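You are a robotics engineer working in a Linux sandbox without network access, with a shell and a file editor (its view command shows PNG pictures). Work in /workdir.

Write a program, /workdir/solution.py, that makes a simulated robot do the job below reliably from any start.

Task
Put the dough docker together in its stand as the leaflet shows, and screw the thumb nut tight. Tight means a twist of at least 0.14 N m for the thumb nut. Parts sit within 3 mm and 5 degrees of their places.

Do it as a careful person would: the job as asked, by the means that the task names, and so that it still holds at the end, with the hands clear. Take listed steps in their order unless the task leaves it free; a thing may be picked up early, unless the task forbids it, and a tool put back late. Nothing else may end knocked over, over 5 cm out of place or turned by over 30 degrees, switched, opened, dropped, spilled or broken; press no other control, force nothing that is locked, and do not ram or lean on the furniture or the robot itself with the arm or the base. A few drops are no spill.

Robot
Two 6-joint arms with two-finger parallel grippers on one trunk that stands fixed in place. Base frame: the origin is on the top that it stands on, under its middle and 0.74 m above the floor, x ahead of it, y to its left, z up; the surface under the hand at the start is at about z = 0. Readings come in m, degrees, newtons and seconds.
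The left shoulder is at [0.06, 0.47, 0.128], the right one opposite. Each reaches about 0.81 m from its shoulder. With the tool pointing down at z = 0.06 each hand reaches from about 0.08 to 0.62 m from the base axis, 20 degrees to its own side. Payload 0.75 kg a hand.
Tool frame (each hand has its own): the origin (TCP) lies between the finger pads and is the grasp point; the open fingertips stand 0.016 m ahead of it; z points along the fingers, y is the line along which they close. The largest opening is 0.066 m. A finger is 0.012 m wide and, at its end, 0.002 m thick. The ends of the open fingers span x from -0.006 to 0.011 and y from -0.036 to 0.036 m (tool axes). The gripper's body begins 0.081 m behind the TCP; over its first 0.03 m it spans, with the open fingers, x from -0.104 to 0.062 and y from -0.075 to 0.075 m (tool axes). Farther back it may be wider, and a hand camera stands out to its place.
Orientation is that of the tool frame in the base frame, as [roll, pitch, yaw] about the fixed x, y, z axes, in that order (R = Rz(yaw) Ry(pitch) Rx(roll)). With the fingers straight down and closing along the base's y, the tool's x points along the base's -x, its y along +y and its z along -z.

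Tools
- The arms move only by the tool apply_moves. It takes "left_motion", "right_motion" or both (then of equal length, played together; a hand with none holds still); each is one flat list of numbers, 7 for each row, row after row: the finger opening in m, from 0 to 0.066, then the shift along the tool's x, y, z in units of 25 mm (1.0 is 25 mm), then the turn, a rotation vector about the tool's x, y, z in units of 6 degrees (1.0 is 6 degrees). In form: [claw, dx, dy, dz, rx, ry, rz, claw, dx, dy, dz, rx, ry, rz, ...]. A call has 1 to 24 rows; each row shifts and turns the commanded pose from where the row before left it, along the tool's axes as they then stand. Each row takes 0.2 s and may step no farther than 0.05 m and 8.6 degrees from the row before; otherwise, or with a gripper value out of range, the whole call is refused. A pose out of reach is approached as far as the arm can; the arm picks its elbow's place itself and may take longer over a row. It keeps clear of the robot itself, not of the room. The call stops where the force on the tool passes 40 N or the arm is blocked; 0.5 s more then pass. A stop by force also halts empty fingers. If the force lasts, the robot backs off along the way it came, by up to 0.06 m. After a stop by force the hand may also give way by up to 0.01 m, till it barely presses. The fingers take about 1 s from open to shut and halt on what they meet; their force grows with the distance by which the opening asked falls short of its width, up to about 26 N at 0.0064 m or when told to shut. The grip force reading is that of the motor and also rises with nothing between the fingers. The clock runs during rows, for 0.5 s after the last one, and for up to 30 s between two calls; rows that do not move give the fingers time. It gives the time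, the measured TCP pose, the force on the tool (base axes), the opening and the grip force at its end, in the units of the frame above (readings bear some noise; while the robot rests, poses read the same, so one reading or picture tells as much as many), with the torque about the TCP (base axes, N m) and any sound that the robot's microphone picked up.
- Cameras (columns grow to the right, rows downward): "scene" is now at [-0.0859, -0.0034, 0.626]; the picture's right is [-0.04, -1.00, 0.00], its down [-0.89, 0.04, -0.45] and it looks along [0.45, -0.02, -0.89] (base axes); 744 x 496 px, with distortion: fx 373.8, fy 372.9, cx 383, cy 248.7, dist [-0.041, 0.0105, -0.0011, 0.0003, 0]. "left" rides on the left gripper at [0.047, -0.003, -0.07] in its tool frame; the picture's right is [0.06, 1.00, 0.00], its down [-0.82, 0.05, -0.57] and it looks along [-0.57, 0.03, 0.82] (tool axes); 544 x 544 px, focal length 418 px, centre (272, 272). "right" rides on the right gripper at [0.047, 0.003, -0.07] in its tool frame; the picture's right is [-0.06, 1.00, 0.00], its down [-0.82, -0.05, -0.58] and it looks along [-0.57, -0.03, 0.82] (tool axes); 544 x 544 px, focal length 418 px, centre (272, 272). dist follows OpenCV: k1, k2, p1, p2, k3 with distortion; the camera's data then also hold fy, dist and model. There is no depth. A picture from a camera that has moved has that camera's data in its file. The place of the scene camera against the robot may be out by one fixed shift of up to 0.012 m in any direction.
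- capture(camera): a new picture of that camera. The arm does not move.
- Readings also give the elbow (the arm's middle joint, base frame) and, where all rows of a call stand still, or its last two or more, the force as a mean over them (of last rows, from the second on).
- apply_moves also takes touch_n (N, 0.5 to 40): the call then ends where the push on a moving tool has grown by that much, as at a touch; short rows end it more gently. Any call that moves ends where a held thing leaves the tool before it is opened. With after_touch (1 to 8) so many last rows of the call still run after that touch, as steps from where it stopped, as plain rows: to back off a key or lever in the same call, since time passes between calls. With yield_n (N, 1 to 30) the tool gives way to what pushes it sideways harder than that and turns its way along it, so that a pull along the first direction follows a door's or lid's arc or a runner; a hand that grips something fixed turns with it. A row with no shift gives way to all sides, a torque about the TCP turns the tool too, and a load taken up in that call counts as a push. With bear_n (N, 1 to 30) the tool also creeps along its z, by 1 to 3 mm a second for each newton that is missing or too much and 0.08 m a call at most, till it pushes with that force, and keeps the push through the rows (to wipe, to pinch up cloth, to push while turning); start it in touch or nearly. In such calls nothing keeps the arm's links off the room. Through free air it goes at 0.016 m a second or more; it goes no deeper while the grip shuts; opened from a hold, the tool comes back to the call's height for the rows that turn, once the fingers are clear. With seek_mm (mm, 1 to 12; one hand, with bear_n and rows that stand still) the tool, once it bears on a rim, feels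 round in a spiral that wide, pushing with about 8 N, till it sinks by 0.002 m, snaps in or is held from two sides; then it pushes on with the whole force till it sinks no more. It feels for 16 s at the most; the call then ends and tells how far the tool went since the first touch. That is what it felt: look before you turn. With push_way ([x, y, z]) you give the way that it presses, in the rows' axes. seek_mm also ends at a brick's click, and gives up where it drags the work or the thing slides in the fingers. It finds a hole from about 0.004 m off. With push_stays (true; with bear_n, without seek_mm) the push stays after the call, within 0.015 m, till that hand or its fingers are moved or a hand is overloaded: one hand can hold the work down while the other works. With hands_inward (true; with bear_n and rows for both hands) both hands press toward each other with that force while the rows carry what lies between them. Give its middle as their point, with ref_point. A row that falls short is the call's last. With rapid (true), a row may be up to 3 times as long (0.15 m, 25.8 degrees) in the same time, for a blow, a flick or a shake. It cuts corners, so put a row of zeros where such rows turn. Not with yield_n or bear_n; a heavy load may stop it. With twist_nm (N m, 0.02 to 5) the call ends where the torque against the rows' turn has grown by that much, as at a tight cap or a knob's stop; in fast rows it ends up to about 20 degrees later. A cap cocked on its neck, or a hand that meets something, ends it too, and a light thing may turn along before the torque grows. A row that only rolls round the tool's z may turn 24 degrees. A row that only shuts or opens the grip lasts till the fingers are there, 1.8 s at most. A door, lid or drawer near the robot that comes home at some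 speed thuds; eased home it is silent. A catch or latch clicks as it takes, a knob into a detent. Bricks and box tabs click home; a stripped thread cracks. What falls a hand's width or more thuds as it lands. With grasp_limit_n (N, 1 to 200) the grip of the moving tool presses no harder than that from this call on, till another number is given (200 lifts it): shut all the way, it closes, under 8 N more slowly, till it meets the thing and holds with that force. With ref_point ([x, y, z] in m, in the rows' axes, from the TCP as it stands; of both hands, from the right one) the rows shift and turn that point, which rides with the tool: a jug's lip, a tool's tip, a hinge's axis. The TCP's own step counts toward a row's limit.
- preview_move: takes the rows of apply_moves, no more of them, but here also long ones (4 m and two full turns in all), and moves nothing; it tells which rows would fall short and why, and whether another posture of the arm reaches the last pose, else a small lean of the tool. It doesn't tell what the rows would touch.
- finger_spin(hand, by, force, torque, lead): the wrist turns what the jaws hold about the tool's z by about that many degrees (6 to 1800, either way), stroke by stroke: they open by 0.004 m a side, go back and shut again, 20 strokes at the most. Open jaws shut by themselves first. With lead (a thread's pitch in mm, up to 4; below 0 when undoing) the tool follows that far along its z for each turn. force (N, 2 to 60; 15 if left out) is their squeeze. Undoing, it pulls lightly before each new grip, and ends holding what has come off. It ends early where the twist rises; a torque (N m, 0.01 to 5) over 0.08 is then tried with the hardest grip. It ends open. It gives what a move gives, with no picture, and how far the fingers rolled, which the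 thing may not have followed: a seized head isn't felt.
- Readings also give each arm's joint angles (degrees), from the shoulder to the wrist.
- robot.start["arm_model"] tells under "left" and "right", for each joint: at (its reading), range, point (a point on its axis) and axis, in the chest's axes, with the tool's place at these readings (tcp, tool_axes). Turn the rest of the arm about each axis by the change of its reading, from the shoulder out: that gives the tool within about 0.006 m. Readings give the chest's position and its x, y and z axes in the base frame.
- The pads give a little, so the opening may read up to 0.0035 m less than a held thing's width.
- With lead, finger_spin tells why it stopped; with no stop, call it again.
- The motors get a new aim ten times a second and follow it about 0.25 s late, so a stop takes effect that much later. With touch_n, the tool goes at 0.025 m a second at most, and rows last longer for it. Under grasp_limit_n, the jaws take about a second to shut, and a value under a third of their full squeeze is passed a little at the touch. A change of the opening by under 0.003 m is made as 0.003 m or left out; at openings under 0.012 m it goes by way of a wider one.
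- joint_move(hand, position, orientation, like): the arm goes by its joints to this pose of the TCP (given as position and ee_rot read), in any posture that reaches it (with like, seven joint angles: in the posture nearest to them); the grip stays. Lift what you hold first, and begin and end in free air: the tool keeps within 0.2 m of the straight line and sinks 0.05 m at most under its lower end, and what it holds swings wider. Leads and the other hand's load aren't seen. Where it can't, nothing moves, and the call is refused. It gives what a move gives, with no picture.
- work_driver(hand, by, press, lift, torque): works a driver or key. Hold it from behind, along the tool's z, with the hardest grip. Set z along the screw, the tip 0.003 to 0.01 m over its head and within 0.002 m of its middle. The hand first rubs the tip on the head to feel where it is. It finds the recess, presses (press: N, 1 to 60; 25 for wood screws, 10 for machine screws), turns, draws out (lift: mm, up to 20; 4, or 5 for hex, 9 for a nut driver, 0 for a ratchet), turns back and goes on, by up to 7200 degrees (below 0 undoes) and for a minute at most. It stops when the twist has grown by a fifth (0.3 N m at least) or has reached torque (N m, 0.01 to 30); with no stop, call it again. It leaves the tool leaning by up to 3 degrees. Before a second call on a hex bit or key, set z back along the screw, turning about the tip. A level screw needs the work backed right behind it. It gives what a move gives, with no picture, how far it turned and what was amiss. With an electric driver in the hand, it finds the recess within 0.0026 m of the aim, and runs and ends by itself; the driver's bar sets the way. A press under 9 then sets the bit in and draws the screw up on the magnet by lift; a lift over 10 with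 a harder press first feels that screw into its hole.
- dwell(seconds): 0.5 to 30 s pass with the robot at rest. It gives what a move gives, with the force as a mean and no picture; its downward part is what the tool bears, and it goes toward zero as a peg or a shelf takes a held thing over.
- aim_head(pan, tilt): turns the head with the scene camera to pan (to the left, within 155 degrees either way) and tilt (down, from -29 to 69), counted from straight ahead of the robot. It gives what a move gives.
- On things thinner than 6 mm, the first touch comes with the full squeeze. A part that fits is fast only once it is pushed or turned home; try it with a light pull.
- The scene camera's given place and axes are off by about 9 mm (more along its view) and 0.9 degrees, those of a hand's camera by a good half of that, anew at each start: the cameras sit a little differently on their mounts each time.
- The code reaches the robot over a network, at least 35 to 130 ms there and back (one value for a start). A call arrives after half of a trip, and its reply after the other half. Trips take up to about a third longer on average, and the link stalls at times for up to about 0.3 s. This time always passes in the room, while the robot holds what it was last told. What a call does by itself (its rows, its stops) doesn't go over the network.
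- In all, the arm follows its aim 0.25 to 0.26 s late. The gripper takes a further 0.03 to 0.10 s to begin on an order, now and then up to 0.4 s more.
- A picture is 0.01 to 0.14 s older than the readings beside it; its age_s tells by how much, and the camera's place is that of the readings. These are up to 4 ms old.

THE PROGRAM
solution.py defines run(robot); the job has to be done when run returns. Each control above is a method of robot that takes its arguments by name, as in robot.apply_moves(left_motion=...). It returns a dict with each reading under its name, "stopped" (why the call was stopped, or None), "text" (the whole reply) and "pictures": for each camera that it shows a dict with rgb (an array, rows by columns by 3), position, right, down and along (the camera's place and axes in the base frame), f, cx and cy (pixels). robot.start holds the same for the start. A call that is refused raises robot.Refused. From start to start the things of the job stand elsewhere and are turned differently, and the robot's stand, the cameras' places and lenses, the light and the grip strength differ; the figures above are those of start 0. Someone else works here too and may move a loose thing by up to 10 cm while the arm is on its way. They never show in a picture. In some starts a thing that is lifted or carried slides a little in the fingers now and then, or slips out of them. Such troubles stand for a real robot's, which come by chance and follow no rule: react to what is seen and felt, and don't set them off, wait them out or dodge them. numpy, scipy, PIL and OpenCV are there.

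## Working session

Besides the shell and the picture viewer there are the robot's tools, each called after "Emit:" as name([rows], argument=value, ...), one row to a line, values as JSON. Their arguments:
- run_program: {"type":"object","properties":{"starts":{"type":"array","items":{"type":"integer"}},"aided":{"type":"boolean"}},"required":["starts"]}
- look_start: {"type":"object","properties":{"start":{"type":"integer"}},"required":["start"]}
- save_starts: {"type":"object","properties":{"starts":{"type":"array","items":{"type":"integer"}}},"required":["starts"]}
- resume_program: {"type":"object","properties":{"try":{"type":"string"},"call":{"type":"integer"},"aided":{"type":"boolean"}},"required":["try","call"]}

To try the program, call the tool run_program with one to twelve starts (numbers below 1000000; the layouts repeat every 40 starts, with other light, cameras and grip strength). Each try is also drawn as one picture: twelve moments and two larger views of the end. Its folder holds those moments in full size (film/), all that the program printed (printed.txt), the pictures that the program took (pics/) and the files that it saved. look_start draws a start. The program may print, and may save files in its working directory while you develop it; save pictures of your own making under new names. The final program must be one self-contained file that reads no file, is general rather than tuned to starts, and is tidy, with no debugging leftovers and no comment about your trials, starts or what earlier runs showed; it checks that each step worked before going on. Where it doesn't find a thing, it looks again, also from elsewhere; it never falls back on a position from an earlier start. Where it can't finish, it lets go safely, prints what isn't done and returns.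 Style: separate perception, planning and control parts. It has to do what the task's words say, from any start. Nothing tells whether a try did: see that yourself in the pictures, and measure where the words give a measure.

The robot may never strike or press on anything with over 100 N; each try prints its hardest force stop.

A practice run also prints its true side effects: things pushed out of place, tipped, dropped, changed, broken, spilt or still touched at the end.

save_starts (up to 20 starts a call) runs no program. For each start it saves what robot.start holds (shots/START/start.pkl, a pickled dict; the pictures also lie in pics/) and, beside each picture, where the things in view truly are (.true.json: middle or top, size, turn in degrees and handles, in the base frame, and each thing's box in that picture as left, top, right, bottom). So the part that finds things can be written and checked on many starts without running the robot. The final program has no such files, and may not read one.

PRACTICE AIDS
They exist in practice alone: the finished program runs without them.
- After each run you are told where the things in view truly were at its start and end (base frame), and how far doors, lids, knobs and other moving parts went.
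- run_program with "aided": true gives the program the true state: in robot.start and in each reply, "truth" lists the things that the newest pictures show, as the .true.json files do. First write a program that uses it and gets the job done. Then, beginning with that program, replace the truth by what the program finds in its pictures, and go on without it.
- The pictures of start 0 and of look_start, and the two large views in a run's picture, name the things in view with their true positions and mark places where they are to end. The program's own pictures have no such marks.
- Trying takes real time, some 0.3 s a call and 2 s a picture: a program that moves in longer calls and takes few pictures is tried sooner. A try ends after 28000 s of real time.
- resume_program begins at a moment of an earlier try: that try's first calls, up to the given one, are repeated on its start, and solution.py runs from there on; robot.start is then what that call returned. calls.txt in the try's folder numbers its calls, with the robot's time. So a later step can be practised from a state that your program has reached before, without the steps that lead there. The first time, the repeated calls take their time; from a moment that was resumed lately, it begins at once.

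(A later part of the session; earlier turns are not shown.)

```bash
cd /workdir/dev; cat src/65_grasps.py src/70_control.py
```

```text
# =============================================================================
# Planning: what is on the bench, and how to take, lay down, thread and screw
# =============================================================================

class Bench:
    """What is known of the bench: the fixtures, the parts on the axle and those still lying about."""

    def __init__(self, survey):
        self.survey = survey
        self.mounted = []
        self.loose = []
        self.cloth = np.zeros((0, 3))
        self.false_spots, self.troublesome = [], []

    @property
    def stand(self):
        return self.survey.frame("stand")

    @property
    def stack_top(self):
        return SHOULDER_HEIGHT + sum(kind.height for kind in self.mounted)

    def seat(self, kind):
        """Where the next part comes to lie on the axle."""
        return self.stand @ Pose((*AXLE_TIP[:2], self.stack_top + kind.height / 2))

    def upright_solids(self):
        return standing_solids(self.survey) + axle_solids(self.survey, self.mounted)

    def solids(self, without=None, padding=0.003):
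        """All that a hand has to keep off, but for any loose part at one point."""
        parts = [part_solid(part, padding) for part in self.loose
                 if without is None or np.linalg.norm((part.pose.p - without)[:2]) > part.kind.radius + 0.008]
        cloth = [cylinder(Pose(point * (1, 1, 0)), 0.018, 0, 0.02) for point in self.cloth]
        return ground_solids(self.survey) + self.upright_solids() + parts + cloth

    def candidates(self, view, spots):
        """Those spots of a view that can be loose parts, the likeliest first."""
        upright, boards = Obstacles(self.upright_solids()), Obstacles(ground_solids(self.survey)[:2])
        likely = []
        for spot in spots:
            point = spot.pose.p
            hidden = upright.distances(np.linspace(point, view.pose.p, 120)).min() < 0.002
            known = any(kind is spot.kind and np.linalg.norm(point - other) < 0.015 for kind, other in self.false_spots)
            if point[0] > -0.09 and abs(point[1]) < 0.5 and not hidden and not known:
                astray = boards.distances(point[None])[0] > 0.035
                likely.append(Part(spot.kind, spot.pose, spot.support * (0.4 if astray else 1)))
        return sorted(likely, key=lambda spot: -spot.support)

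    def update(self, view):
        """Take in a new picture of the scene camera."""
        self.survey.track(view)
        plan = Plan(view)
        spots = self.candidates(view, plan.parts())
        self.loose = [spot for kind in KINDS for spot in [s for s in spots if s.kind is kind][:self.still_needed(kind)]]
        self.cloth = np.array([point for point in plan.cloth_points() if abs(point[1]) < 0.46]).reshape(-1, 3)

    def still_needed(self, kind):
        return LEAFLET_ORDER.count(kind) - self.mounted.count(kind)

    def easiest(self, kind):
        """The loose part of a kind to go for next, or None."""
        def burden(spot):
            failures = sum(np.linalg.norm((spot.pose.p - point)[:2]) < 0.02 for point in self.troublesome)
            return failures - min(spot.support, 0.2) * 4 - spot.pose.p[0]

        return min((spot for spot in self.loose if spot.kind is kind), key=burden, default=None)


PINCH = np.array([0.0035, 0.0, 0.0125])              # the point between the pads that meets a part's axis
# Leans of the fingers against a part's axis, the best first, with which it is held firmly and can be threaded.
THREADING_LEANS = {kind: np.array((15, 9, 21, 3) if kind is WHEEL else (24, 30, 18, 36, 41)) * DEG for kind in KINDS}
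ALL_LEANS = np.array(sorted(range(-175, 180, 8), key=lambda lean: abs(lean - 15))) * DEG
STEEPEST_TOOL = -0.45                                # the least downward share of the fingers' direction


class Visit:
    """A tight tool pose and the pose in free air from which a straight line leads to it."""

    def __init__(self, tool, free):
        self.tool, self.free = tool, free


def open_for(kind):
    return min(MAX_GAP, 2 * kind.radius + 0.016)


def awkwardness(q, start):
    """A cost for postures near a joint's limit or far from the present one."""
    return 0.3 * travel_cost(start, q) + max(0.0, 1 - joint_room(q) / (4 * DEG))


def visits(pilot, options, up, margin, most_rise):
    """Those of some (cost, tool, posture) that have room, once risen a little, and a way out."""
    for _, tool, q in sorted(options, key=lambda option: option[0]):
        rise = max(0.0, margin - pilot.clearance(q)) / up[2]
        tool = tool.shifted(rise * up)
        if rise < most_rise and pilot.posture(tool, margin - 0.0003) is not None:
            free = pilot.way_out(tool, margin=margin - 0.001)
            if free:
                yield Visit(tool, free)


def grasps(pilot, part, leans, start, skews=(0.0,), most_rise=0.0037):
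    """Ways to pinch a part across its diameter, the best first.

    A wheel is taken between two pins on each side, or by single pins where the fingers lean too far for that.
    """
    pitch = PIN_PITCH if part.kind is WHEEL else 12 * DEG
    options = []
    for (rank, lean), skew, turn in itertools.product(enumerate(leans), skews, np.arange(0, 2 * math.pi - 0.01, pitch)):
        turn += pitch / 2 if -10 * DEG < lean < 26 * DEG else 0
        attitude = part.pose.R @ rot(EZ * turn) @ rot(EX * skew) @ tool_attitude(0, lean)
        tool = Pose(part.pose.p - attitude @ PINCH, attitude)
        q = pilot.model.motors(tool) if attitude[2, 2] < STEEPEST_TOOL else None
        if q is not None:
            options.append((0.12 * rank + 3 * abs(attitude[2, 1]) + 3 * abs(skew) + awkwardness(q, start), tool, q))
    up = part.pose.axis if part.tilt < 60 * DEG else EZ
    return visits(pilot, options, up, 0.0004 if part.kind is WHEEL else 0.001, most_rise)


def clear_spots(bench, model, kind, near):
    """Points on the boards with room for a part and the fingers, the handiest first."""
    spots = []
    for name in ("blue", "yellow"):
        length, width = (size / 2 - kind.radius - 0.008 for size in SLABS[name][:2])
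        grid = itertools.product(np.linspace(-length, length, 13), np.linspace(-width, width, 7), [BOARD_HEIGHT])
        spots += list(bench.survey.frame(name) @ np.array(list(grid)))
    others = Obstacles(bench.solids(without=near)[len(SLABS) + 1:])
    options = []
    for spot, room in zip(spots, others.distances(np.array(spots) + (0, 0, 0.008)) - kind.radius):
        q = inverse(model.hand, Pose(spot, tool_attitude(0, 0)))
        if q is not None and room > 0.006:
            options.append((np.linalg.norm(spot - near) - 6 * min(room, 0.025) + max(0.0, q[0] - 70 * DEG), spot))
    return [spot for _, spot in sorted(options, key=lambda option: option[0])]


def lay_downs(pilot, held, spots, start):
    """Ways to set the part in the hand down on some spots, as nearly flat as can be."""
    level = Pose(R=rot(EZ * math.atan2(held.pose.R[1, 1], held.pose.R[1, 0])))
    for tilt, spot in itertools.product(np.array([0, 15, 30, 45, 70, 90]) * DEG, spots):
        height = held.kind.radius * math.sin(tilt) + held.kind.height / 2 * math.cos(tilt)
        options = []
        for face in (Pose(),) if held.kind is NUT else (Pose(), TURNED_OVER):
            for turn, tip in itertools.product(np.arange(24) * 15 * DEG, {-tilt, tilt}):
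                lying = Pose(spot + EZ * (height + 0.001), rot(EZ * turn) @ rot(EX * tip))
                tool = lying @ (held.pose @ level @ face).inv
                q = pilot.model.motors(tool) if tool.axis[2] < STEEPEST_TOOL else None
                if q is not None:
                    options.append((awkwardness(q, start), tool, q))
        yield from itertools.islice(visits(pilot, options, EZ, 0.0015, 0.004), 3)


LOOK_HEIGHT = 0.02                                   # of a part over the axle's tip while the tip is sought
THREADING_DEPTH = 0.02


def on_tip(held, tip, attitude):
    """The tool pose in which the part in the hand just meets the axle's tip."""
    return Pose(tip + EZ * held.kind.height / 2, attitude) @ held.pose.inv


def tip_lookouts(model, held, level):
    """Tool poses near one at the tip from which the camera sees the tip past the part in the hand."""
    ahead = unit(level.R[:, 0] * (1, 1, 0))
    overhang = ahead @ (level @ model.mount.p - level @ held.pose.p)
    back = (held.kind.radius + 0.009 - 0.21 * overhang) / 0.79
    return [level.shifted(LOOK_HEIGHT * EZ - (back + more) * ahead + aside * np.cross(EZ, ahead))
            for more, aside in ((0, 0), (0.004, 0.012), (0.004, -0.012), (0.014, 0), (0.014, 0.02), (0.014, -0.02))]


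def threading_attitudes(pilot, held, tip, stand):
    """Upright attitudes in which the part in the hand can go on the axle; a wheel's pins line up with the stand."""
    options = []
    for turn in np.arange(0, 2 * math.pi - 0.01, PIN_PITCH / (1 if held.kind is WHEEL else 2)):
        attitude = stand.R @ rot(EZ * turn)
        level = on_tip(held, tip, attitude)
        poses = level, level.shifted(-THREADING_DEPTH * EZ), tip_lookouts(pilot.model, held, level)[0]
        postures = [pilot.posture(pose, 0.008) for pose in poses]
        if all(q is not None for q in postures):
            q = postures[0]
            cramped = max(max(0.0, 1 - joint_room(p) / (3 * DEG)) for p in postures)
            options.append((2 * cramped + abs(q[3]) + 0.12 * gravity_torques(pilot.model.hand, q)[1] + 0.05 * abs(q[5]), attitude))
    return [attitude for _, attitude in sorted(options, key=lambda option: option[0])]


def threadable_leans(pilot, kind, tip, stand):
    """Those leans of a grasp with which this arm can bring a part of a kind onto the axle."""
    in_hand = (Part(kind, Pose(PINCH, (rot(EZ * PIN_PITCH / 2) @ tool_attitude(0, lean)).T)) for lean in THREADING_LEANS[kind])
    return [lean for lean, held in zip(THREADING_LEANS[kind], in_hand) if threading_attitudes(pilot, held, tip, stand)]


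NUT_GRIP = np.array([0.0, 0.0, 0.01])                # the nut's middle lies on the last joint's axis
STROKE_START, STROKE = 150 * DEG, 280 * DEG


def clockwise(hand):
    """The sign of the last joint's motion that screws the nut on."""
    return -1 if hand == "left" else 1


def screwing_pose(pilot, centre):
    """The most nearly upright tool pose at the start of a stroke round the nut, as (lean, pose), or None."""
    for lean, turn in itertools.product(np.arange(0, 9, 0.75) * DEG, range(0, 360, 15)):
        attitude = rot(heading(turn * DEG) * lean) @ tool_attitude(0, 0)
        q = inverse(pilot.model.hand, Pose(centre - attitude @ NUT_GRIP, attitude))
        if q is not None:
            attitude = attitude @ rot(EZ * (-STROKE_START - clockwise(pilot.model.hand) * q[5]))
            tool = Pose(centre - attitude @ NUT_GRIP, attitude)
            sweep = (tool @ Pose(R=rot(EZ * angle)) for angle in np.linspace(0, STROKE, 12))
            q = pilot.model.motors(tool)
            if q is not None and joint_room(q) > 0.2 * DEG and all(pilot.posture(pose, 0.01) is not None for pose in sweep):
                return lean, tool
    return None


# =============================================================================
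# Control
# =============================================================================

TRAVEL_SPEED = 0.17
GENTLE_GRIP, WHEEL_GRIP, FULL_GRIP = 7, 16, 200      # N


def within(across, height, degrees):
    """Tolerances for a pose: level, upright and in attitude."""
    return np.r_[across, across, height, [degrees * DEG] * 3]


class Setback(Exception):
    """A step that did not work out."""


def rows_between(start, poses, gap):
    """The rows of a move through some poses, in the robot's own units."""
    rows = []
    for a, b in zip([start] + poses, poses):
        step = a.inv @ b
        rows.append([gap, *(step.p / 0.025), *(rotvec(step.R) / (6 * DEG))])
    return rows


def flattened(rows):
    return [float(value) for row in rows for value in row]


def subdivided(hand, start, postures, step, turn):
    """More postures along the same way, so that the tool makes no longer step than those given."""
    path = []
    for a, b in zip([start] + postures, postures):
        poses = [forward(hand, a + share * (b - a)) for share in np.linspace(0, 1, 7)]
        pace = max(max(np.linalg.norm(v.p - u.p) / step, np.linalg.norm(rotvec(u.R.T @ v.R)) / turn)
                   for u, v in zip(poses, poses[1:]))
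        count = int(6 * pace) + 1
        path += [a + (k + 1) / count * (b - a) for k in range(count)]
    return path


class Slack:
    """How far each joint's command has to lead it, backwards and forwards, before it moves."""

    PER_LOAD = np.array([[0, -0.245, -0.17, -0.8, -0.3, 0], [0, -0.09, -0.02, -0.8, -0.3, 0]]) * DEG

    def __init__(self, hand):
        self.hand = hand
        self.direction = np.zeros(6)
        self.unloaded = np.array([[-0.12, -0.8, -0.3, -0.1, -0.15, -0.1], [0.12, 0.4, 0.3, 0.1, 0.15, 0.1]]) * DEG

    def leads(self, q):
        return self.unloaded + self.PER_LOAD * gravity_torques(self.hand, q)

    def command(self, q, change):
        backwards, forwards = self.leads(q)
        return q + np.where(change > 2e-4, forwards, np.where(change < -2e-4, backwards, (backwards + forwards) / 2))

    def learn(self, command, q, change):
        errors = command - q - self.leads(q)
        for way, moved in enumerate((change < -0.15 * DEG, change > 0.15 * DEG)):
            self.unloaded[way] += np.where(moved, 0.35 * np.clip(errors[way], -0.5 * DEG, 0.5 * DEG), 0)
            self.direction[moved] = 2 * way - 1


class Arm:
    """Moves one arm and takes its pictures. Poses are true ones, postures are motor angles."""

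    def __init__(self, robot, hand, survey):
        self.robot, self.hand, self.survey = robot, hand, survey
        self.slack = Slack(hand)
        self.opening = MAX_GAP
        self.note(robot.start)
        self.aim, self.in_step = self.reading, False
        self.picture_shift = robot.start["pictures"][hand]["position"] - (self.reading @ CAMERA_MOUNT[hand]).p

    @property
    def model(self):
        return self.survey.arms[self.hand]

    @property
    def pose(self):
        return self.model.tool(self.q)

    def note(self, reply):
        turn = Rotation.from_euler("xyz", reply[self.hand + "_ee_rot"], degrees=True).as_matrix()
        self.reading = Pose(reply[self.hand + "_position"], turn)
        self.q = inverse(self.hand, self.reading)
        self.gap = reply[self.hand + "_finger_gap"]
        self.twist = -float(self.reading.axis @ reply[self.hand + "_ft_torque"])
        self.reply = NOW[0] = reply  # DEV

    def send(self, rows, **options):
        """Play some rows; gives False if they ended at a rising twist, as asked for."""
        for first in range(0, len(rows), 24):
            reply = self.robot.apply_moves(**{self.hand + "_motion": flattened(rows[first:first + 24])}, **options)
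            self.note(reply)
            if reply["stopped"] or "out of reach" in reply["text"]:
                self.aim, self.in_step = self.reading, "is now the measured one" in (reply["stopped"] or "")
                if "twist_nm" in options and "torque grew" in reply["text"]:
                    return False
                raise Setback(f"the {self.hand} arm was stopped: {reply['stopped'] or 'out of reach'}")
        return True

    def commands(self, postures, speed):
        """The postures that the arm passes row by row, and those that it has to be told for that."""
        path = subdivided(self.hand, self.q, postures, 0.2 * speed, 7.5 * DEG)
        led = [self.slack.command(b, b - a) for a, b in zip([self.q] + path, path)]
        return path, subdivided(self.hand, inverse(self.hand, self.aim), led, 0.047, 8.3 * DEG)

    def allows(self, postures):
        """Whether the robot itself finds all these postures in reach and clear of its own body."""
        commands = self.commands(postures, TRAVEL_SPEED)[1]
        poses = [forward(self.hand, q) for q in commands[::-1][::len(commands) // 24 + 1][::-1]]
        rows = rows_between(self.aim, poses, self.opening)
        try:
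            return "fall short" not in self.robot.preview_move(**{self.hand + "_motion": flattened(rows)})["text"]
        except self.robot.Refused:
            return False

    def follow(self, postures, speed=TRAVEL_SPEED):
        """Pass through some postures, leading each joint by its slack."""
        path, commands = self.commands(postures, speed)
        poses = [forward(self.hand, q) for q in commands]
        rows, before = rows_between(self.aim, poses, self.opening), self.q
        self.aim = poses[-1]
        self.send(rows)
        last_change = path[-1] - ([before] + path)[-2]
        self.slack.learn(commands[-1], self.q, np.where(last_change * (self.q - before) > 0, self.q - before, 0))
        LOG.append((self.hand, self.reply['time_s'], before, path[-1], commands[-1], self.q, speed, len(rows)))  # DEV

    def synchronise(self):
        """Make the robot's commanded pose the one that is kept here."""
        angles = Rotation.from_matrix(self.aim.R).as_euler("xyz", degrees=True)
        self.note(self.robot.joint_move(hand=self.hand, position=flattened([self.aim.p]), orientation=flattened([angles])))
        self.in_step = True

    def glide(self, goal, speed=0.06):
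        """Go to a pose along a straight line."""
        path = [self.model.motors(pose, JOINT_LEEWAY) for pose in poses_between(self.pose, goal)]
        if path[-1] is None:
            raise Setback(f"the {self.hand} arm cannot reach that far")
        self.follow([q for q in path if q is not None], speed)

    def roll(self, angle, step, **options):
        """Turn the last joint alone, clockwise as seen from the wrist."""
        count = math.ceil(abs(angle) / step)
        self.aim = self.aim @ Pose(R=rot(EZ * angle))
        return self.send([[self.opening, 0, 0, 0, 0, 0, angle / count / (6 * DEG)]] * count, **options)

    def steady_twist(self):
        readings = [self.twist]
        for _ in range(2):
            self.note(self.robot.dwell(seconds=0.5))
            readings.append(self.twist)
        return np.mean(readings)

    def miss(self, goal, point, tolerance):
        """How far a point of the tool and its attitude are from a goal, in units of their tolerances."""
        return np.r_[goal @ point - self.pose @ point, rotvec(goal.R @ self.pose.R.T)] / tolerance

    def nudge(self, goal, point, tolerance, speed=0.03):
        """One short step to a goal, with the coarse shoulder and elbow only where they do more good than harm."""
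        axes, joints, _ = chain(self.hand, self.q)
        effect = np.c_[np.cross(axes, self.pose @ point - joints), axes].T / tolerance[:, None]
        miss, options = self.miss(goal, point, tolerance), []
        for used in itertools.product((1,), (0, 1), (0, 1), (1,), (1,), (1,)):
            J = effect * used
            change = np.linalg.solve(J.T @ J + np.eye(6) * 100, J.T @ miss)
            if np.all((self.q + change < JOINT_HIGH + 0.3 * DEG) | (change < 0)) or not options:
                scatter = np.where(change * self.slack.direction > 0, 0.08, 0.2) * DEG * used
                options.append((np.sum((J @ change - miss) ** 2) + np.sum((effect * scatter) ** 2), change))
        self.follow([self.q + min(options, key=lambda option: option[0])[1]], speed)

    def settle(self, goal, point, tolerance, tries=5):
        for _ in range(tries):
            if np.abs(self.miss(goal, point, tolerance)).max() < 1:
                break
            self.nudge(goal, point, tolerance)
            say('  settle', (self.miss(goal, point, tolerance) * tolerance / np.r_[[MM] * 3, [DEG] * 3]).round(1))  # DEV
        return np.abs(self.miss(goal, point, tolerance)).max() < 2

    def open(self, opening):
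        self.opening = opening
        self.send([[opening, 0, 0, 0, 0, 0, 0]], grasp_limit_n=FULL_GRIP)

    def grip(self, force):
        self.opening = 0.0
        self.send([[0.0, 0, 0, 0, 0, 0, 0]], grasp_limit_n=force)

    def look(self):
        self.note(self.robot.dwell(seconds=0.5))
        picture = dict(self.robot.capture(camera=self.hand)["pictures"][self.hand])
        picture["position"] = picture["position"] - self.picture_shift
        view = self.survey.locate(View(self.hand, picture, self.gap))
        PICS.append((self.hand, picture, self.gap, self.reply['time_s'], self.reply.get('truth')))  # DEV
        return view


LOG, PICS, NOW, REC = [], [], [{}], []  # DEV
def say(*a): open('say.txt', 'a').write(' '.join(map(str, ('%.0f' % NOW[0].get('time_s', 0), '#%d' % (len(PICS) - 1)) + a)) + '\n')  # DEV
def mm(v): return (np.asarray(v) / MM).round(1)  # DEV
def desc(p): return 'p%s lean %.1f roll %.1f s%.2f' % (mm(p.pose.p), math.atan2(p.pose.axis[0], -p.pose.axis[2]) / DEG, math.asin(p.pose.axis[1]) / DEG, p.support)  # DEV
def rec(tag, **k): REC.append(dict(tag=tag, pic=len(PICS) - 1, t=NOW[0].get('time_s'), **{n: (v.p, v.R) if isinstance(v, Pose) else v for n, v in k.items()}))  # DEV
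```

```bash
cd /workdir/dev; cat src/10_geometry.py src/20_kinematics.py src/30_things.py src/40_views.py
```

```text
import itertools
import math

import cv2
import numpy as np
from scipy.spatial.transform import Rotation

MM = 0.001
DEG = math.pi / 180
EX, EY, EZ = np.eye(3)


# =============================================================================
# Geometry
# =============================================================================

def unit(v):
    v = np.asarray(v, float)
    return v / (np.linalg.norm(v, axis=-1, keepdims=True) + 1e-12)


def rot(v):
    """Rotation matrix of a rotation vector."""
    return cv2.Rodrigues(np.asarray(v, float))[0]


def rotvec(R):
    return Rotation.from_matrix(R).as_rotvec()


def angle_between(a, b):
    return math.acos(np.clip(unit(a) @ unit(b), -1, 1))


def heading(angle):
    return np.array([math.cos(angle), math.sin(angle), 0.0])


def wrap(angle, period=2 * math.pi):
    return (angle + period / 2) % period - period / 2


def turn_onto(a, b):
    """The smallest rotation that takes direction a to direction b."""
    return rot(unit(np.cross(a, b)) * angle_between(a, b))


class Pose:
    """A rigid frame. `a @ b` chains frames, `a @ points` maps points out of a."""

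    def __init__(self, p=(0, 0, 0), R=None):
        self.p = np.array(p, float)
        self.R = np.eye(3) if R is None else R

    def __matmul__(self, other):
        if isinstance(other, Pose):
            return Pose(self.p + self.R @ other.p, self.R @ other.R)
        return np.asarray(other, float) @ self.R.T + self.p

    @property
    def inv(self):
        return Pose(-self.R.T @ self.p, self.R.T)

    @property
    def axis(self):
        return self.R[:, 2]

    def shifted(self, d):
        return Pose(self.p + d, self.R)

    def nudged(self, x):
        """Turned by x[:3] about its own origin and shifted by x[3:], in the outer axes."""
        return Pose(self.p + x[3:], rot(x[:3]) @ self.R)


def flat_pose(x, y, yaw, z=0.0):
    return Pose((x, y, z), rot(EZ * yaw))


def tool_attitude(camera_heading, lean):
    """Fingers down and closing level, with the camera's side towards a heading.

    A positive lean swings the fingers towards the camera's side, which brings
    the camera over the fingertips.
    """
    return rot(EZ * camera_heading) @ np.diag([1.0, -1.0, -1.0]) @ rot(EY * lean)


def least_squares_step(residuals, x, prior_sigma, prior_mean=0.0, scale=1.0):
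    """One robust Gauss-Newton step on pixel residuals, with Gaussian priors."""
    r = residuals(x)
    J = np.array([(residuals(x + d) - r) / 1e-6 for d in np.eye(len(x)) * 1e-6]).T
    weight = 1 / (1 + (r / scale) ** 2) / scale ** 2
    prior = 1 / np.asarray(prior_sigma, float) ** 2
    H = J.T @ (J * weight[:, None]) + np.diag(prior)
    return x - np.linalg.solve(H, J.T @ (weight * r) + prior * (x - prior_mean))


# =============================================================================
# The robot's build
# =============================================================================

HANDS = ("left", "right")
SHOULDER = np.array([0.06, 0.47, 0.128])            # the left one; the right is its mirror image
UPPER_ARM = np.array([0.06, 0.0, 0.3])
FOREARM = 0.3
WRIST_TO_TCP = 0.2
MIRROR = np.diag([1.0, -1.0, 1.0])
# The first joint meets the robot's body at 76.4 degrees, long before its own stop.
JOINT_LOW = np.array([-20, -95, 25, -170, 15, -170]) * DEG
JOINT_HIGH = np.array([75.6, 68, 174, 170, 124, 170]) * DEG
JOINT_LEEWAY = 0.5 * DEG                             # for small corrections to a planned posture
MAX_GAP = 0.066
CAMERA_MOUNT = {
    "left": Pose((0.0473, -0.0028, -0.07), rot(np.array([-28.10, -26.45, 83.63]) * DEG)),
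    "right": Pose((0.0473, 0.0028, -0.07), rot(np.array([-26.89, -28.53, 90.22]) * DEG)),
}
# A finger's outline as its hand camera sees it; y counts outwards from half the opening.
FINGER_OUTLINE = np.array([[13.98, 12.28, -8.0], [9.02, 0.41, 17.7], [-0.86, -0.08, 16.53],
                           [-16.07, 4.18, -25.0]]) * MM


def chain(hand, q):
    """Joint axes, points on them, and the tool's pose."""
    swivel = rot(EZ * -q[0])
    upper = swivel @ rot(EY * q[1])
    fore = upper @ rot(EY * q[2])
    rolled = fore @ rot(EZ * -q[3])
    tool = rolled @ rot(EY * q[4]) @ rot(EZ * -q[5])
    elbow = SHOULDER + upper @ UPPER_ARM
    wrist = elbow + FOREARM * fore[:, 2]
    axes = np.array([-EZ, swivel[:, 1], swivel[:, 1], -fore[:, 2], rolled[:, 1], -tool[:, 2]])
    points = np.array([SHOULDER, SHOULDER, elbow, wrist, wrist, wrist])
    tcp = wrist + WRIST_TO_TCP * tool[:, 2]
    if hand == "right":
        return -axes @ MIRROR, points @ MIRROR, Pose(MIRROR @ tcp, MIRROR @ tool @ MIRROR)
    return axes, points, Pose(tcp, tool)


def forward(hand, q):
    return chain(hand, q)[2]


def inverse(hand, pose):
    """The elbow-up joint angles of a tool pose, or None beyond the arm's length."""
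    p, R = (pose.p, pose.R) if hand == "left" else (MIRROR @ pose.p, MIRROR @ pose.R @ MIRROR)
    wrist = p - WRIST_TO_TCP * R[:, 2] - SHOULDER
    upper, offset = np.linalg.norm(UPPER_ARM), math.atan2(UPPER_ARM[0], UPPER_ARM[2])
    cosine = (wrist @ wrist - upper ** 2 - FOREARM ** 2) / (2 * upper * FOREARM)
    if abs(cosine) > 1:
        return None
    bend = math.acos(cosine)
    swivel = math.atan2(-wrist[1], wrist[0])
    lift = (math.atan2(math.hypot(wrist[0], wrist[1]), wrist[2]) - offset
            - math.atan2(FOREARM * math.sin(bend), upper + FOREARM * cosine))
    W = (rot(EZ * -swivel) @ rot(EY * (lift + bend + offset))).T @ R
    return np.array([swivel, lift, bend + offset, -math.atan2(W[1, 2], W[0, 2]),
                     math.acos(np.clip(W[2, 2], -1, 1)), -math.atan2(W[2, 1], -W[2, 0])])


def gravity_torques(hand, q):
    """The moments of the arm's own weight about its joints, in N m."""
    axes, points, tool = chain(hand, q)
    shoulder, elbow, wrist = points[1:4]
    masses = ((0.8, 0.3 * shoulder + 0.7 * elbow, 2), (0.75, 0.4 * elbow + 0.6 * wrist, 3),
              (0.7, tool @ (-0.012, 0, -0.11), 6))
    torques = np.zeros(6)
    for mass, centre, joints in masses:
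        lever = centre - points[:joints]
        torques[:joints] += 9.81 * mass * (axes[:joints, 1] * lever[:, 0] - axes[:joints, 0] * lever[:, 1])
    return torques


class ArmModel:
    """Where a hand and its camera truly are at given motor angles.

    The errors are: six joint offsets, the camera's turn and shift on its mount,
    and how far four joints give per N m of the arm's weight.
    """

    SIGMA = np.r_[np.array([1.5, 1, 1, 3, 3, 3]) * DEG, [0.4 * DEG] * 3, [5 * MM] * 3,
                  np.array([0.3, 0.3, 1.0, 1.0]) * DEG]

    def __init__(self, hand, errors=None):
        self.hand = hand
        self.errors = np.zeros(len(self.SIGMA)) if errors is None else errors
        self.mount = CAMERA_MOUNT[hand].nudged(self.errors[6:12])

    def bend(self, q):
        return self.errors[:6] + np.r_[0, self.errors[12:16], 0] * gravity_torques(self.hand, q)

    def tool(self, q):
        return forward(self.hand, q + self.bend(q))

    def motors(self, pose, leeway=0.0):
        """The motor angles that put the tool at a pose, or None if they are out of range."""
        true = inverse(self.hand, pose)
        if true is None:
            return None
        q = true - self.bend(true - self.errors[:6])
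        return q if np.all((q > JOINT_LOW - leeway) & (q < JOINT_HIGH + leeway)) else None


# =============================================================================
# The things of the job
# =============================================================================

class Kind:
    """A sort of part: a round body about its z axis, perhaps with pins round it or a dome on top."""

    def __init__(self, name, hub, height, pins=0.0, dome=0.0):
        self.name, self.hub, self.height, self.radius = name, hub, height, hub + pins
        top = height / 2
        cap = [(0.6 * hub, top - 0.33 * dome)] if dome else []
        self.profile = np.array([(0, -top), (hub, -top), (hub, top - dome)] + cap + [(0, top)])


WHEEL = Kind("pin wheel", 0.015, 0.012, pins=0.011)
RING = Kind("spacer ring", 0.0105, 0.010)
BUSH = Kind("end bush", 0.016, 0.009)
NUT = Kind("thumb nut", 0.013, 0.017, dome=0.003)
KINDS = (WHEEL, RING, BUSH, NUT)
LEAFLET_ORDER = (BUSH,) + (WHEEL, RING) * 4 + (WHEEL, BUSH, NUT)
PIN_PITCH = 30 * DEG
THREAD_LENGTH = 0.008                                # how far the nut sinks from resting on the axle to its seat
TIGHT = 0.14                                         # N m
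BORE_RADIUS = 0.0044
FLAT = 8 * DEG                                       # a part tilted less than this lies flat
TURNED_OVER = Pose(R=rot(EX * math.pi))

BOARD_HEIGHT = 0.008
SLABS = {"blue": (0.27, 0.19, BOARD_HEIGHT), "yellow": (0.27, 0.15, BOARD_HEIGHT), "stand": (0.09, 0.22, 0.008)}
LEAFLET_WIDTH, LEAFLET_RUN, LEAFLET_HEIGHT, LEAFLET_DEPTH = 0.42, 0.1, 0.265, 0.2
# In the stand's frame:
AXLE_TIP = np.array([0.0, 0.07, 0.155])
AXLE_RADIUS, TIP_RADIUS = 0.004, 0.0031
SHOULDER_HEIGHT = 0.026                              # where the first part comes to lie
STAND_BOXES = (((-0.018, 0.008, 0), (0.018, 0.092, 0.022)),             # socket
               ((-0.011, 0.018, 0), (0.011, 0.028, 0.097)),             # the frame's upright
               ((-0.013, -0.114, 0.072), (0.013, 0.028, 0.099)),        # handle
               ((-0.021, -0.084, 0), (0.021, -0.056, 0.089)))           # its rest


class Part:
    """A part where it lies. The pose's z points out of its upper (the nut's closed) face."""

    def __init__(self, kind, pose, support=0.0):
        self.kind, self.pose, self.support = kind, pose, support

    @property
    def tilt(self):
        return angle_between(self.pose.axis, EZ)


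# =============================================================================
# Perception: pictures and edges
# =============================================================================

class View:
    """One picture as an ideal pinhole camera would have taken it."""

    def __init__(self, camera, picture, gap=MAX_GAP):
        self.camera, self.gap = camera, gap
        self.f, self.centre = picture["f"], np.array([picture["cx"], picture["cy"]])
        rgb = np.ascontiguousarray(picture["rgb"])
        if "dist" in picture:
            lens = np.array([[self.f, 0, picture["cx"]], [0, picture.get("fy", self.f), picture["cy"]], [0, 0, 1]])
            ideal = lens.copy()
            ideal[1, 1] = self.f
            rgb = cv2.undistort(rgb, lens, np.asarray(picture["dist"], float), None, ideal)
        self.image = cv2.GaussianBlur(rgb.astype(np.float32), (0, 0), 0.7)
        u, _, vt = np.linalg.svd(np.array([picture["right"], picture["down"], picture["along"]], float).T)
        self.given = self.pose = Pose(picture["position"], u @ vt)
        self.mount = CAMERA_MOUNT.get(camera)
        self.q = inverse(camera, self.given @ self.mount.inv) if self.mount else None

    @property
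    def tool(self):
        return self.pose @ self.mount.inv

    def pixels(self, in_camera):
        return self.centre + self.f * in_camera[..., :2] / np.maximum(in_camera[..., 2:], 1e-3)

    def project(self, points):
        return self.pixels(self.pose.inv @ points)

    def on_level(self, px, z):
        """Where the rays through pixels meet a level plane."""
        px = np.asarray(px, float)
        rays = np.concatenate([(px - self.centre) / self.f, np.ones(px.shape[:-1] + (1,))], -1) @ self.pose.R.T
        return self.pose.p + rays * (z - self.pose.p[2]) / np.minimum(rays[..., 2:], -1e-3)

    def in_frame(self, px, margin=3):
        return np.all((px > margin) & (px < np.array(self.image.shape[1::-1]) - 1 - margin), axis=-1)

    def sees(self, px, margin=3):
        """Which pixels lie in the frame and clear of the hand's own fingers."""
        clear = self.in_frame(px, margin)
        for side in (-1, 1) if self.mount else ():
            corners = self.pixels(self.mount.inv @ finger_corners(side, self.gap))
            behind = True
            for a, b in zip(corners, corners[1:]):
                along = unit(b - a)
                behind = behind & (side * ((px - a) @ (along[1], -along[0])) > -margin)
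            clear = clear & ~behind
        return clear


def finger_corners(side, gap):
    return (FINGER_OUTLINE + (0, gap / 2, 0)) * (1, side, 1)


def sample(image, px):
    """Bilinear samples of an image at an array of pixel positions."""
    flat = px.reshape(-1, 2).astype(np.float32)
    rows = np.resize(flat, (len(flat) // 1024 + 1, 1024, 2)) if len(flat) else np.zeros((1, 1, 2), np.float32)
    values = cv2.remap(image, rows, None, cv2.INTER_LINEAR, borderMode=cv2.BORDER_REPLICATE)
    return values.reshape((-1,) + image.shape[2:])[:len(flat)].reshape(px.shape[:-1] + image.shape[2:])


def edge_normals(view, placed, points, tangents):
    """Pixels of outline points and the picture's normals to the right of their tangents."""
    px = view.pixels(placed @ points)
    along = unit(view.pixels(placed @ (points + tangents * 1e-5)) - px)
    return px, np.stack([-along[..., 1], along[..., 0]], -1)


def find_edges(image, px, normals, reach):
    """The steepest step near each pixel along its normal, and how steep it is.

    In a one-channel image only falling steps count, in a colour image any.
    """
    steps = np.arange(-reach - 1, reach + 1.01, 0.5)
    profile = sample(image, px[:, None] + normals[:, None] * steps[:, None])
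    fall = profile[:, :-2] - profile[:, 2:]
    fall = np.linalg.norm(fall, axis=2) if fall.ndim == 3 else fall
    steps = steps[1:-1]
    best = 1 + np.argmax((fall * (1 - 0.5 * (steps / (reach + 1)) ** 2))[:, 1:-1], axis=1)
    before, peak, after = (fall[np.arange(len(px)), best + k] for k in (-1, 0, 1))
    shift = np.clip(0.5 * (before - after) / np.minimum(before - 2 * peak + after, -1e-6), -1, 1)
    return px + normals * (steps[best] + 0.5 * shift)[:, None], peak


def polyline(corners, spacing):
    """Points and tangents along straight edges, keeping off their ends."""
    points, tangents = [], []
    for a, b in corners:
        count = max(4, int(np.linalg.norm(b - a) / spacing))
        points.append(a + (np.arange(1, count + 1) / (count + 1))[:, None] * (b - a))
        tangents.append(np.tile(unit(b - a), (count, 1)))
    return np.vstack(points), np.vstack(tangents)
```

```bash
cd /workdir/dev; cat src/45_survey.py src/50_parts.py
```

```text
# =============================================================================
# Perception: the fixtures, and the robot's own errors measured against them
# =============================================================================

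# Weights on red, green and blue under which each fixture is brighter than the table.
TINTS = {"blue": (-1, 0, 1), "yellow": (0.3, 0.7, -1), "stand": (-1, 0, 0.7), "leaflet": (-1, 0, 1.2),
         "fingers": (-0.4, -0.4, -0.4)}
BODIES = ("blue", "yellow", "stand", "leaflet")


def tinted(view, name):
    return view.image @ np.array(TINTS[name], np.float32)


def body_outline(name, eye):
    """A fixture's outline in its own frame, running anticlockwise as the eye sees it."""
    if name == "leaflet":
        half, top = LEAFLET_WIDTH / 2, 0.6 * np.array([LEAFLET_RUN, 0, LEAFLET_HEIGHT])
        corners = np.array([top + half * EY, half * EY, -half * EY, top - half * EY])
        return polyline(zip(corners, corners[1:]), 0.008)
    length, width, height = SLABS[name]
    corners = np.array([[1, 1, 0], [-1, 1, 0], [-1, -1, 0], [1, -1, 0], [1, 1, 0]]) * (length / 2, width / 2, 0)
    edges = []
    for a, b in zip(corners, corners[1:]):
        lift = EZ * (0 if np.cross(b - a, EZ) @ (eye - a) > 0 else height)
        edges.append((a + lift, b + lift))
    return polyline(edges, 0.005)


def fingers_outline(gap):
    left, right = finger_corners(-1, gap)[::-1], finger_corners(1, gap)
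    return polyline(list(zip(left, left[1:])) + list(zip(right, right[1:])), 0.0015)


def outline_contrast(view, image, frames, outline, offset, cap):
    """For each trial frame (in the camera's axes), how clearly the image falls across an outline."""
    scores = []
    for frame in frames:
        px, normals = edge_normals(view, frame, *outline)
        step = sample(image, px - offset * normals) - sample(image, px + offset * normals)
        scores.append(np.mean(np.clip(step, -cap / 3, cap) * view.in_frame(px)))
    return np.array(scores)


def search_body(view, name, xs, ys, yaws):
    """The best place for a fixture on a grid, and its score from 0 to 1."""
    places = np.array(list(itertools.product(xs, ys, yaws)))
    outline = body_outline(name, flat_pose(*places.mean(0)).inv @ view.pose.p)
    image = cv2.GaussianBlur(tinted(view, name), (0, 0), 1.5)
    scores = outline_contrast(view, image, [view.pose.inv @ flat_pose(*p) for p in places], outline, 4, 25)
    return places[scores.argmax()], scores.max() / 25


def find_fixtures(view):
    """Rough places (x, y, yaw) of the boards, the stand and the leaflet; None if one is missing."""
    red, green, blue = np.moveaxis(view.image + 4, 2, 0)
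    masks = {"blue": blue > 1.25 * red, "yellow": (green > 1.45 * blue) & (red < 1.35 * green)}
    places = {}
    span = np.arange(-1, 1.01, 0.25)
    for name, mask in masks.items():
        rows, columns = np.nonzero(cv2.erode(mask.astype(np.uint8), np.ones((5, 5))))
        spots = view.on_level(np.c_[columns, rows], BOARD_HEIGHT)
        spots = spots[(np.abs(spots[:, 0] - 0.15) < 0.3) & (np.abs(spots[:, 1]) < 0.45)]
        if len(spots) < 500:
            return None
        x, y = np.median(spots[:, :2], axis=0)
        places[name], _ = search_body(view, name, x + 0.024 * span, y + 0.024 * span, np.arange(-21, 22, 3) * DEG)
    x, y = (places["blue"][:2] + places["yellow"][:2]) / 2
    places["stand"], stand_score = search_body(view, "stand", x + np.arange(-0.06, 0.12, 0.006),
                                               y + np.arange(-0.05, 0.05, 0.008), np.arange(-15, 16, 3) * DEG)
    places["leaflet"], _ = search_body(view, "leaflet", places["stand"][0] + np.arange(0.07, 0.2, 0.008),
                                       y + np.arange(-0.17, 0.17, 0.01), np.arange(-12, 13, 2) * DEG)
    return places if stand_score > 0.3 else None


def find_mount(views):
    """The camera's shift on its mount, from where the open fingers show in its pictures."""
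    view = views[0]
    image = np.min([tinted(v, "fingers") for v in views], axis=0)
    steps = np.arange(-14, 14.1, 2) * MM
    shifts = np.array(list(itertools.product(steps, steps, steps[::2])))
    frames = [CAMERA_MOUNT[view.camera].shifted(shift).inv for shift in shifts]
    return shifts[outline_contrast(view, image, frames, fingers_outline(view.gap), 6, 40).argmax()]


class Survey:
    """The true poses of all cameras and the places of the fixtures, fitted together."""

    SCENE_SIGMA = np.r_[[0.9 * DEG] * 3, [9 * MM] * 3]

    def __init__(self, places):
        self.arms = {hand: ArmModel(hand) for hand in HANDS}
        self.scene_error = np.zeros(6)
        self.places = places
        self.last_seen = {}

    def frame(self, name):
        return flat_pose(*self.places[name])

    def floor(self, point):
        """The height of whatever flat thing lies under a point."""
        under = [z for name, (x, y, z) in SLABS.items() if np.all(np.abs(self.frame(name).inv @ point)[:2] < (x / 2, y / 2))]
        return max(under, default=0.0)

    def locate(self, view):
        """Give a view its true camera pose."""
        if view.camera == "scene":
            view.pose = view.given.nudged(self.scene_error)
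        else:
            arm = self.arms[view.camera]
            view.mount, view.pose = arm.mount, arm.tool(view.q) @ arm.mount
        return view

    def _pack(self):
        return np.concatenate([self.arms[h].errors for h in HANDS] + [self.scene_error]
                              + [self.places[b] for b in BODIES])

    def _unpack(self, x):
        size = len(ArmModel.SIGMA)
        self.arms = {hand: ArmModel(hand, x[k * size:(k + 1) * size]) for k, hand in enumerate(HANDS)}
        self.scene_error = x[2 * size:2 * size + 6]
        self.places = dict(zip(BODIES, x[2 * size + 6:].reshape(-1, 3)))

    def _in_camera(self, view, name):
        return view.mount.inv if name == "fingers" else view.pose.inv @ self.frame(name)

    def _match(self, view, name, reach):
        """Outline points of a body, the edges found for them and their normals."""
        frame = self._in_camera(view, name)
        points, tangents = fingers_outline(view.gap) if name == "fingers" else body_outline(name, frame.inv.p)
        px, normals = edge_normals(view, frame, points, tangents)
        keep = view.in_frame(px) if name == "fingers" else view.sees(px, 5) & ((frame @ points)[:, 2] > 0.03)
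        if keep.sum() < 8:
            return None
        found, strength = find_edges(tinted(view, name), px[keep], normals[keep], reach)
        strong = strength > max(4, 0.4 * np.percentile(strength, 70))
        return view, name, points[keep][strong], found[strong], normals[keep][strong]

    def fit(self, views, reaches):
        """Fit everything to the edges in the views; gives each hand's share of edges that agree."""
        sigma = np.r_[ArmModel.SIGMA, ArmModel.SIGMA, self.SCENE_SIGMA, np.tile([0.05, 0.05, 0.2], len(BODIES))]
        x = self._pack()
        mean = np.where(np.arange(len(x)) < len(x) - 3 * len(BODIES), 0, x)

        def residuals(trial):
            self._unpack(trial)
            for view in views:
                self.locate(view)
            return np.concatenate([np.sum((v.pixels(self._in_camera(v, name) @ points) - found) * normals, 1)
                                   for v, name, points, found, normals in matches])

        for reach in reaches:
            matches = []
            for view in map(self.locate, views):
                names = BODIES if view.camera == "scene" else BODIES[:3] + ("fingers",)
                limits = {name: min(reach, 10) if name == "fingers" or view.camera == "scene" else reach for name in names}
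                matches += filter(None, (self._match(view, name, limits[name]) for name in names))
            for _ in range(2):
                x = least_squares_step(residuals, x, sigma / 2, mean, scale=max(0.6, reach / 5))
            errors = residuals(x)
        cameras = np.concatenate([[view.camera] * len(points) for view, _, points, _, _ in matches])
        self.last = [(m[0], m[1], e) for m, e in zip(matches, np.split(errors, np.cumsum([len(m[2]) for m in matches])))]  # DEV
        return {hand: np.mean(np.abs(errors[cameras == hand]) < 1.5) for hand in HANDS if hand in cameras}

    def calibrate(self, views):
        for hand in HANDS:
            errors = np.zeros(len(ArmModel.SIGMA))
            errors[9:12] = find_mount([v for v in views if v.camera == hand])
            self.arms[hand] = ArmModel(hand, errors)
        return self.fit(views, (50, 40, 25, 15, 8, 5, 3, 3))

    def _fit_body(self, view, name, place):
        """A fixture's place from one view alone, and how many of its edges agree with that."""
        kept, agreeing = self.places[name], 0
        for reach in (10, 5, 3, 2):
            self.places[name] = place
            match = self._match(view, name, reach)
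            if match is None:
                break
            points, found, normals = match[2:]

            def residuals(trial):
                return np.sum((view.project(flat_pose(*trial) @ points) - found) * normals, 1)

            for _ in range(2):
                place = least_squares_step(residuals, place, (0.01, 0.01, 0.05), place, scale=max(0.6, reach / 5))
            agreeing = np.sum(np.abs(residuals(place)) < 1)
        self.places[name] = kept
        return place, agreeing

    def track(self, view):
        """Let the fixtures' places follow whatever has moved since the last scene picture."""
        for name in BODIES:
            before, usual = self.last_seen.setdefault(name, self._fit_body(view, name, self.places[name]))
            place, agreeing = self._fit_body(view, name, before)
            if agreeing < 0.5 * usual:
                steps = np.arange(-0.112, 0.113, 0.008)
                rough, _ = search_body(view, name, before[0] + steps, before[1] + steps, before[2] + np.arange(-16, 17, 4) * DEG)
                place, agreeing = self._fit_body(view, name, rough)
            if agreeing > 0.6 * usual and np.linalg.norm((place - before) * (1, 1, 0.1)) > 0.002:
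                say('fixture moved', name, (place - before).round(4), agreeing, usual)  # DEV
                self.places[name] = self.places[name] + place - before
                self.last_seen[name] = place, usual


# =============================================================================
# Perception: the loose parts
# =============================================================================

def standing_out(kind, image):
    """A one-channel image in which a kind of part is brighter than the boards and the table."""
    red, green, blue = np.moveaxis(image, -1, 0)
    low, high = np.minimum(np.minimum(red, green), blue), np.maximum(np.maximum(red, green), blue)
    if kind is WHEEL:
        return 1.4 * low - high
    if kind is BUSH:
        return 0.8 * low - 1.1 * high
    if kind is RING:
        return red - 1.4 * green + 0.1 * blue
    return red - 1.3 * green - 0.25 * blue


def colour_fit(kind, image, brightness):
    """From 0 to 1, how well each pixel's colour suits a kind of part."""
    red, green, blue = np.moveaxis(np.log(np.maximum(image, 0) + 8), -1, 0)
    redness, yellowness, lightness = red - green, green - blue, green - np.log(brightness)

    def above(value, low, high):
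        return np.clip((value - low) / (high - low), 0, 1)

    if kind is RING:
        return above(redness - 0.5 * yellowness, 0.15, 0.4)
    if kind is NUT:
        return above(yellowness, 0.3, 0.55) * above(yellowness - redness, 0, 0.2)
    neutral = above(-np.abs(red - blue), -0.45, -0.25)
    return neutral * (above(lightness, -0.25, 0) if kind is WHEEL else above(-lightness, -0.05, 0.15))


class Plan:
    """A view redrawn as a map of the table."""

    CELL, LEVEL = 1.5 * MM, 0.014

    def __init__(self, view):
        xs, ys = np.arange(-0.16, 0.46, self.CELL), np.arange(-0.56, 0.56, self.CELL)
        self.points = np.stack(np.broadcast_arrays(xs[:, None], ys, self.LEVEL), -1)
        px = view.project(self.points)
        self.seen = view.sees(px).astype(np.float32)
        self.image = sample(view.image, px)
        self.brightness = 10 + (cv2.blur(self.image[..., 1] * self.seen, (81, 81))
                                / (cv2.blur(self.seen, (81, 81)) + 1e-3))
        red = colour_fit(RING, self.image, self.brightness) * self.seen
        self.cloth = cv2.blur(red, (41, 41)) > 0.25
        self.bare = self.seen * (cv2.dilate(self.cloth.astype(np.uint8), np.ones((25, 25))) == 0)

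    def cloth_points(self):
        return self.points[::18, ::18][self.cloth[::18, ::18]]

    def spots(self, kind):
        """The places where a disc of the kind's size and colour stands out all round."""
        offsets = np.arange(-26, 27) * self.CELL
        radius, angle = np.hypot(offsets[:, None], offsets), np.arctan2(offsets[:, None], offsets)

        def mean_over(image, mask):
            return cv2.filter2D(image, -1, (mask / mask.sum()).astype(np.float32))

        signal = standing_out(kind, self.image)
        core = (radius < 0.85 * kind.hub) & (radius > (0 if kind.hub < 0.014 else 0.005))
        around = (radius > kind.radius + 0.003) & (radius < kind.radius + 0.01)
        sectors = [mean_over(signal, around & (np.abs(wrap(angle - k * math.pi / 4)) < math.pi / 8)) for k in range(8)]
        contrast = (mean_over(signal, core) - np.sort(sectors, axis=0)[5:7].mean(0)) / self.brightness
        score = contrast * mean_over(colour_fit(kind, self.image, self.brightness), core) * self.bare
        peaks = (score == cv2.dilate(score, (radius < 1.5 * kind.radius).astype(np.uint8))) & (score > 0.03)
        return [Part(kind, Pose(point), float(value)) for point, value in zip(self.points[peaks], score[peaks])]

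    def parts(self):
        """Everything that may be a part, the clearest first."""
        found = []
        for part in sorted((spot for kind in KINDS for spot in self.spots(kind)), key=lambda spot: -spot.support):
            if all(np.linalg.norm(part.pose.p - other.pose.p) > other.kind.radius + 0.004 for other in found):
                found.append(part)
        return found


def spot_near(view, kind, point):
    """Where a view shows a part that is expected within a few centimetres of a point, or None."""
    spots = [spot for spot in Plan(view).spots(kind) if np.linalg.norm((spot.pose.p - point)[:2]) < 0.03]
    return max(spots, key=lambda spot: spot.support - 5 * np.linalg.norm(spot.pose.p - point)).pose.p if spots else None
```

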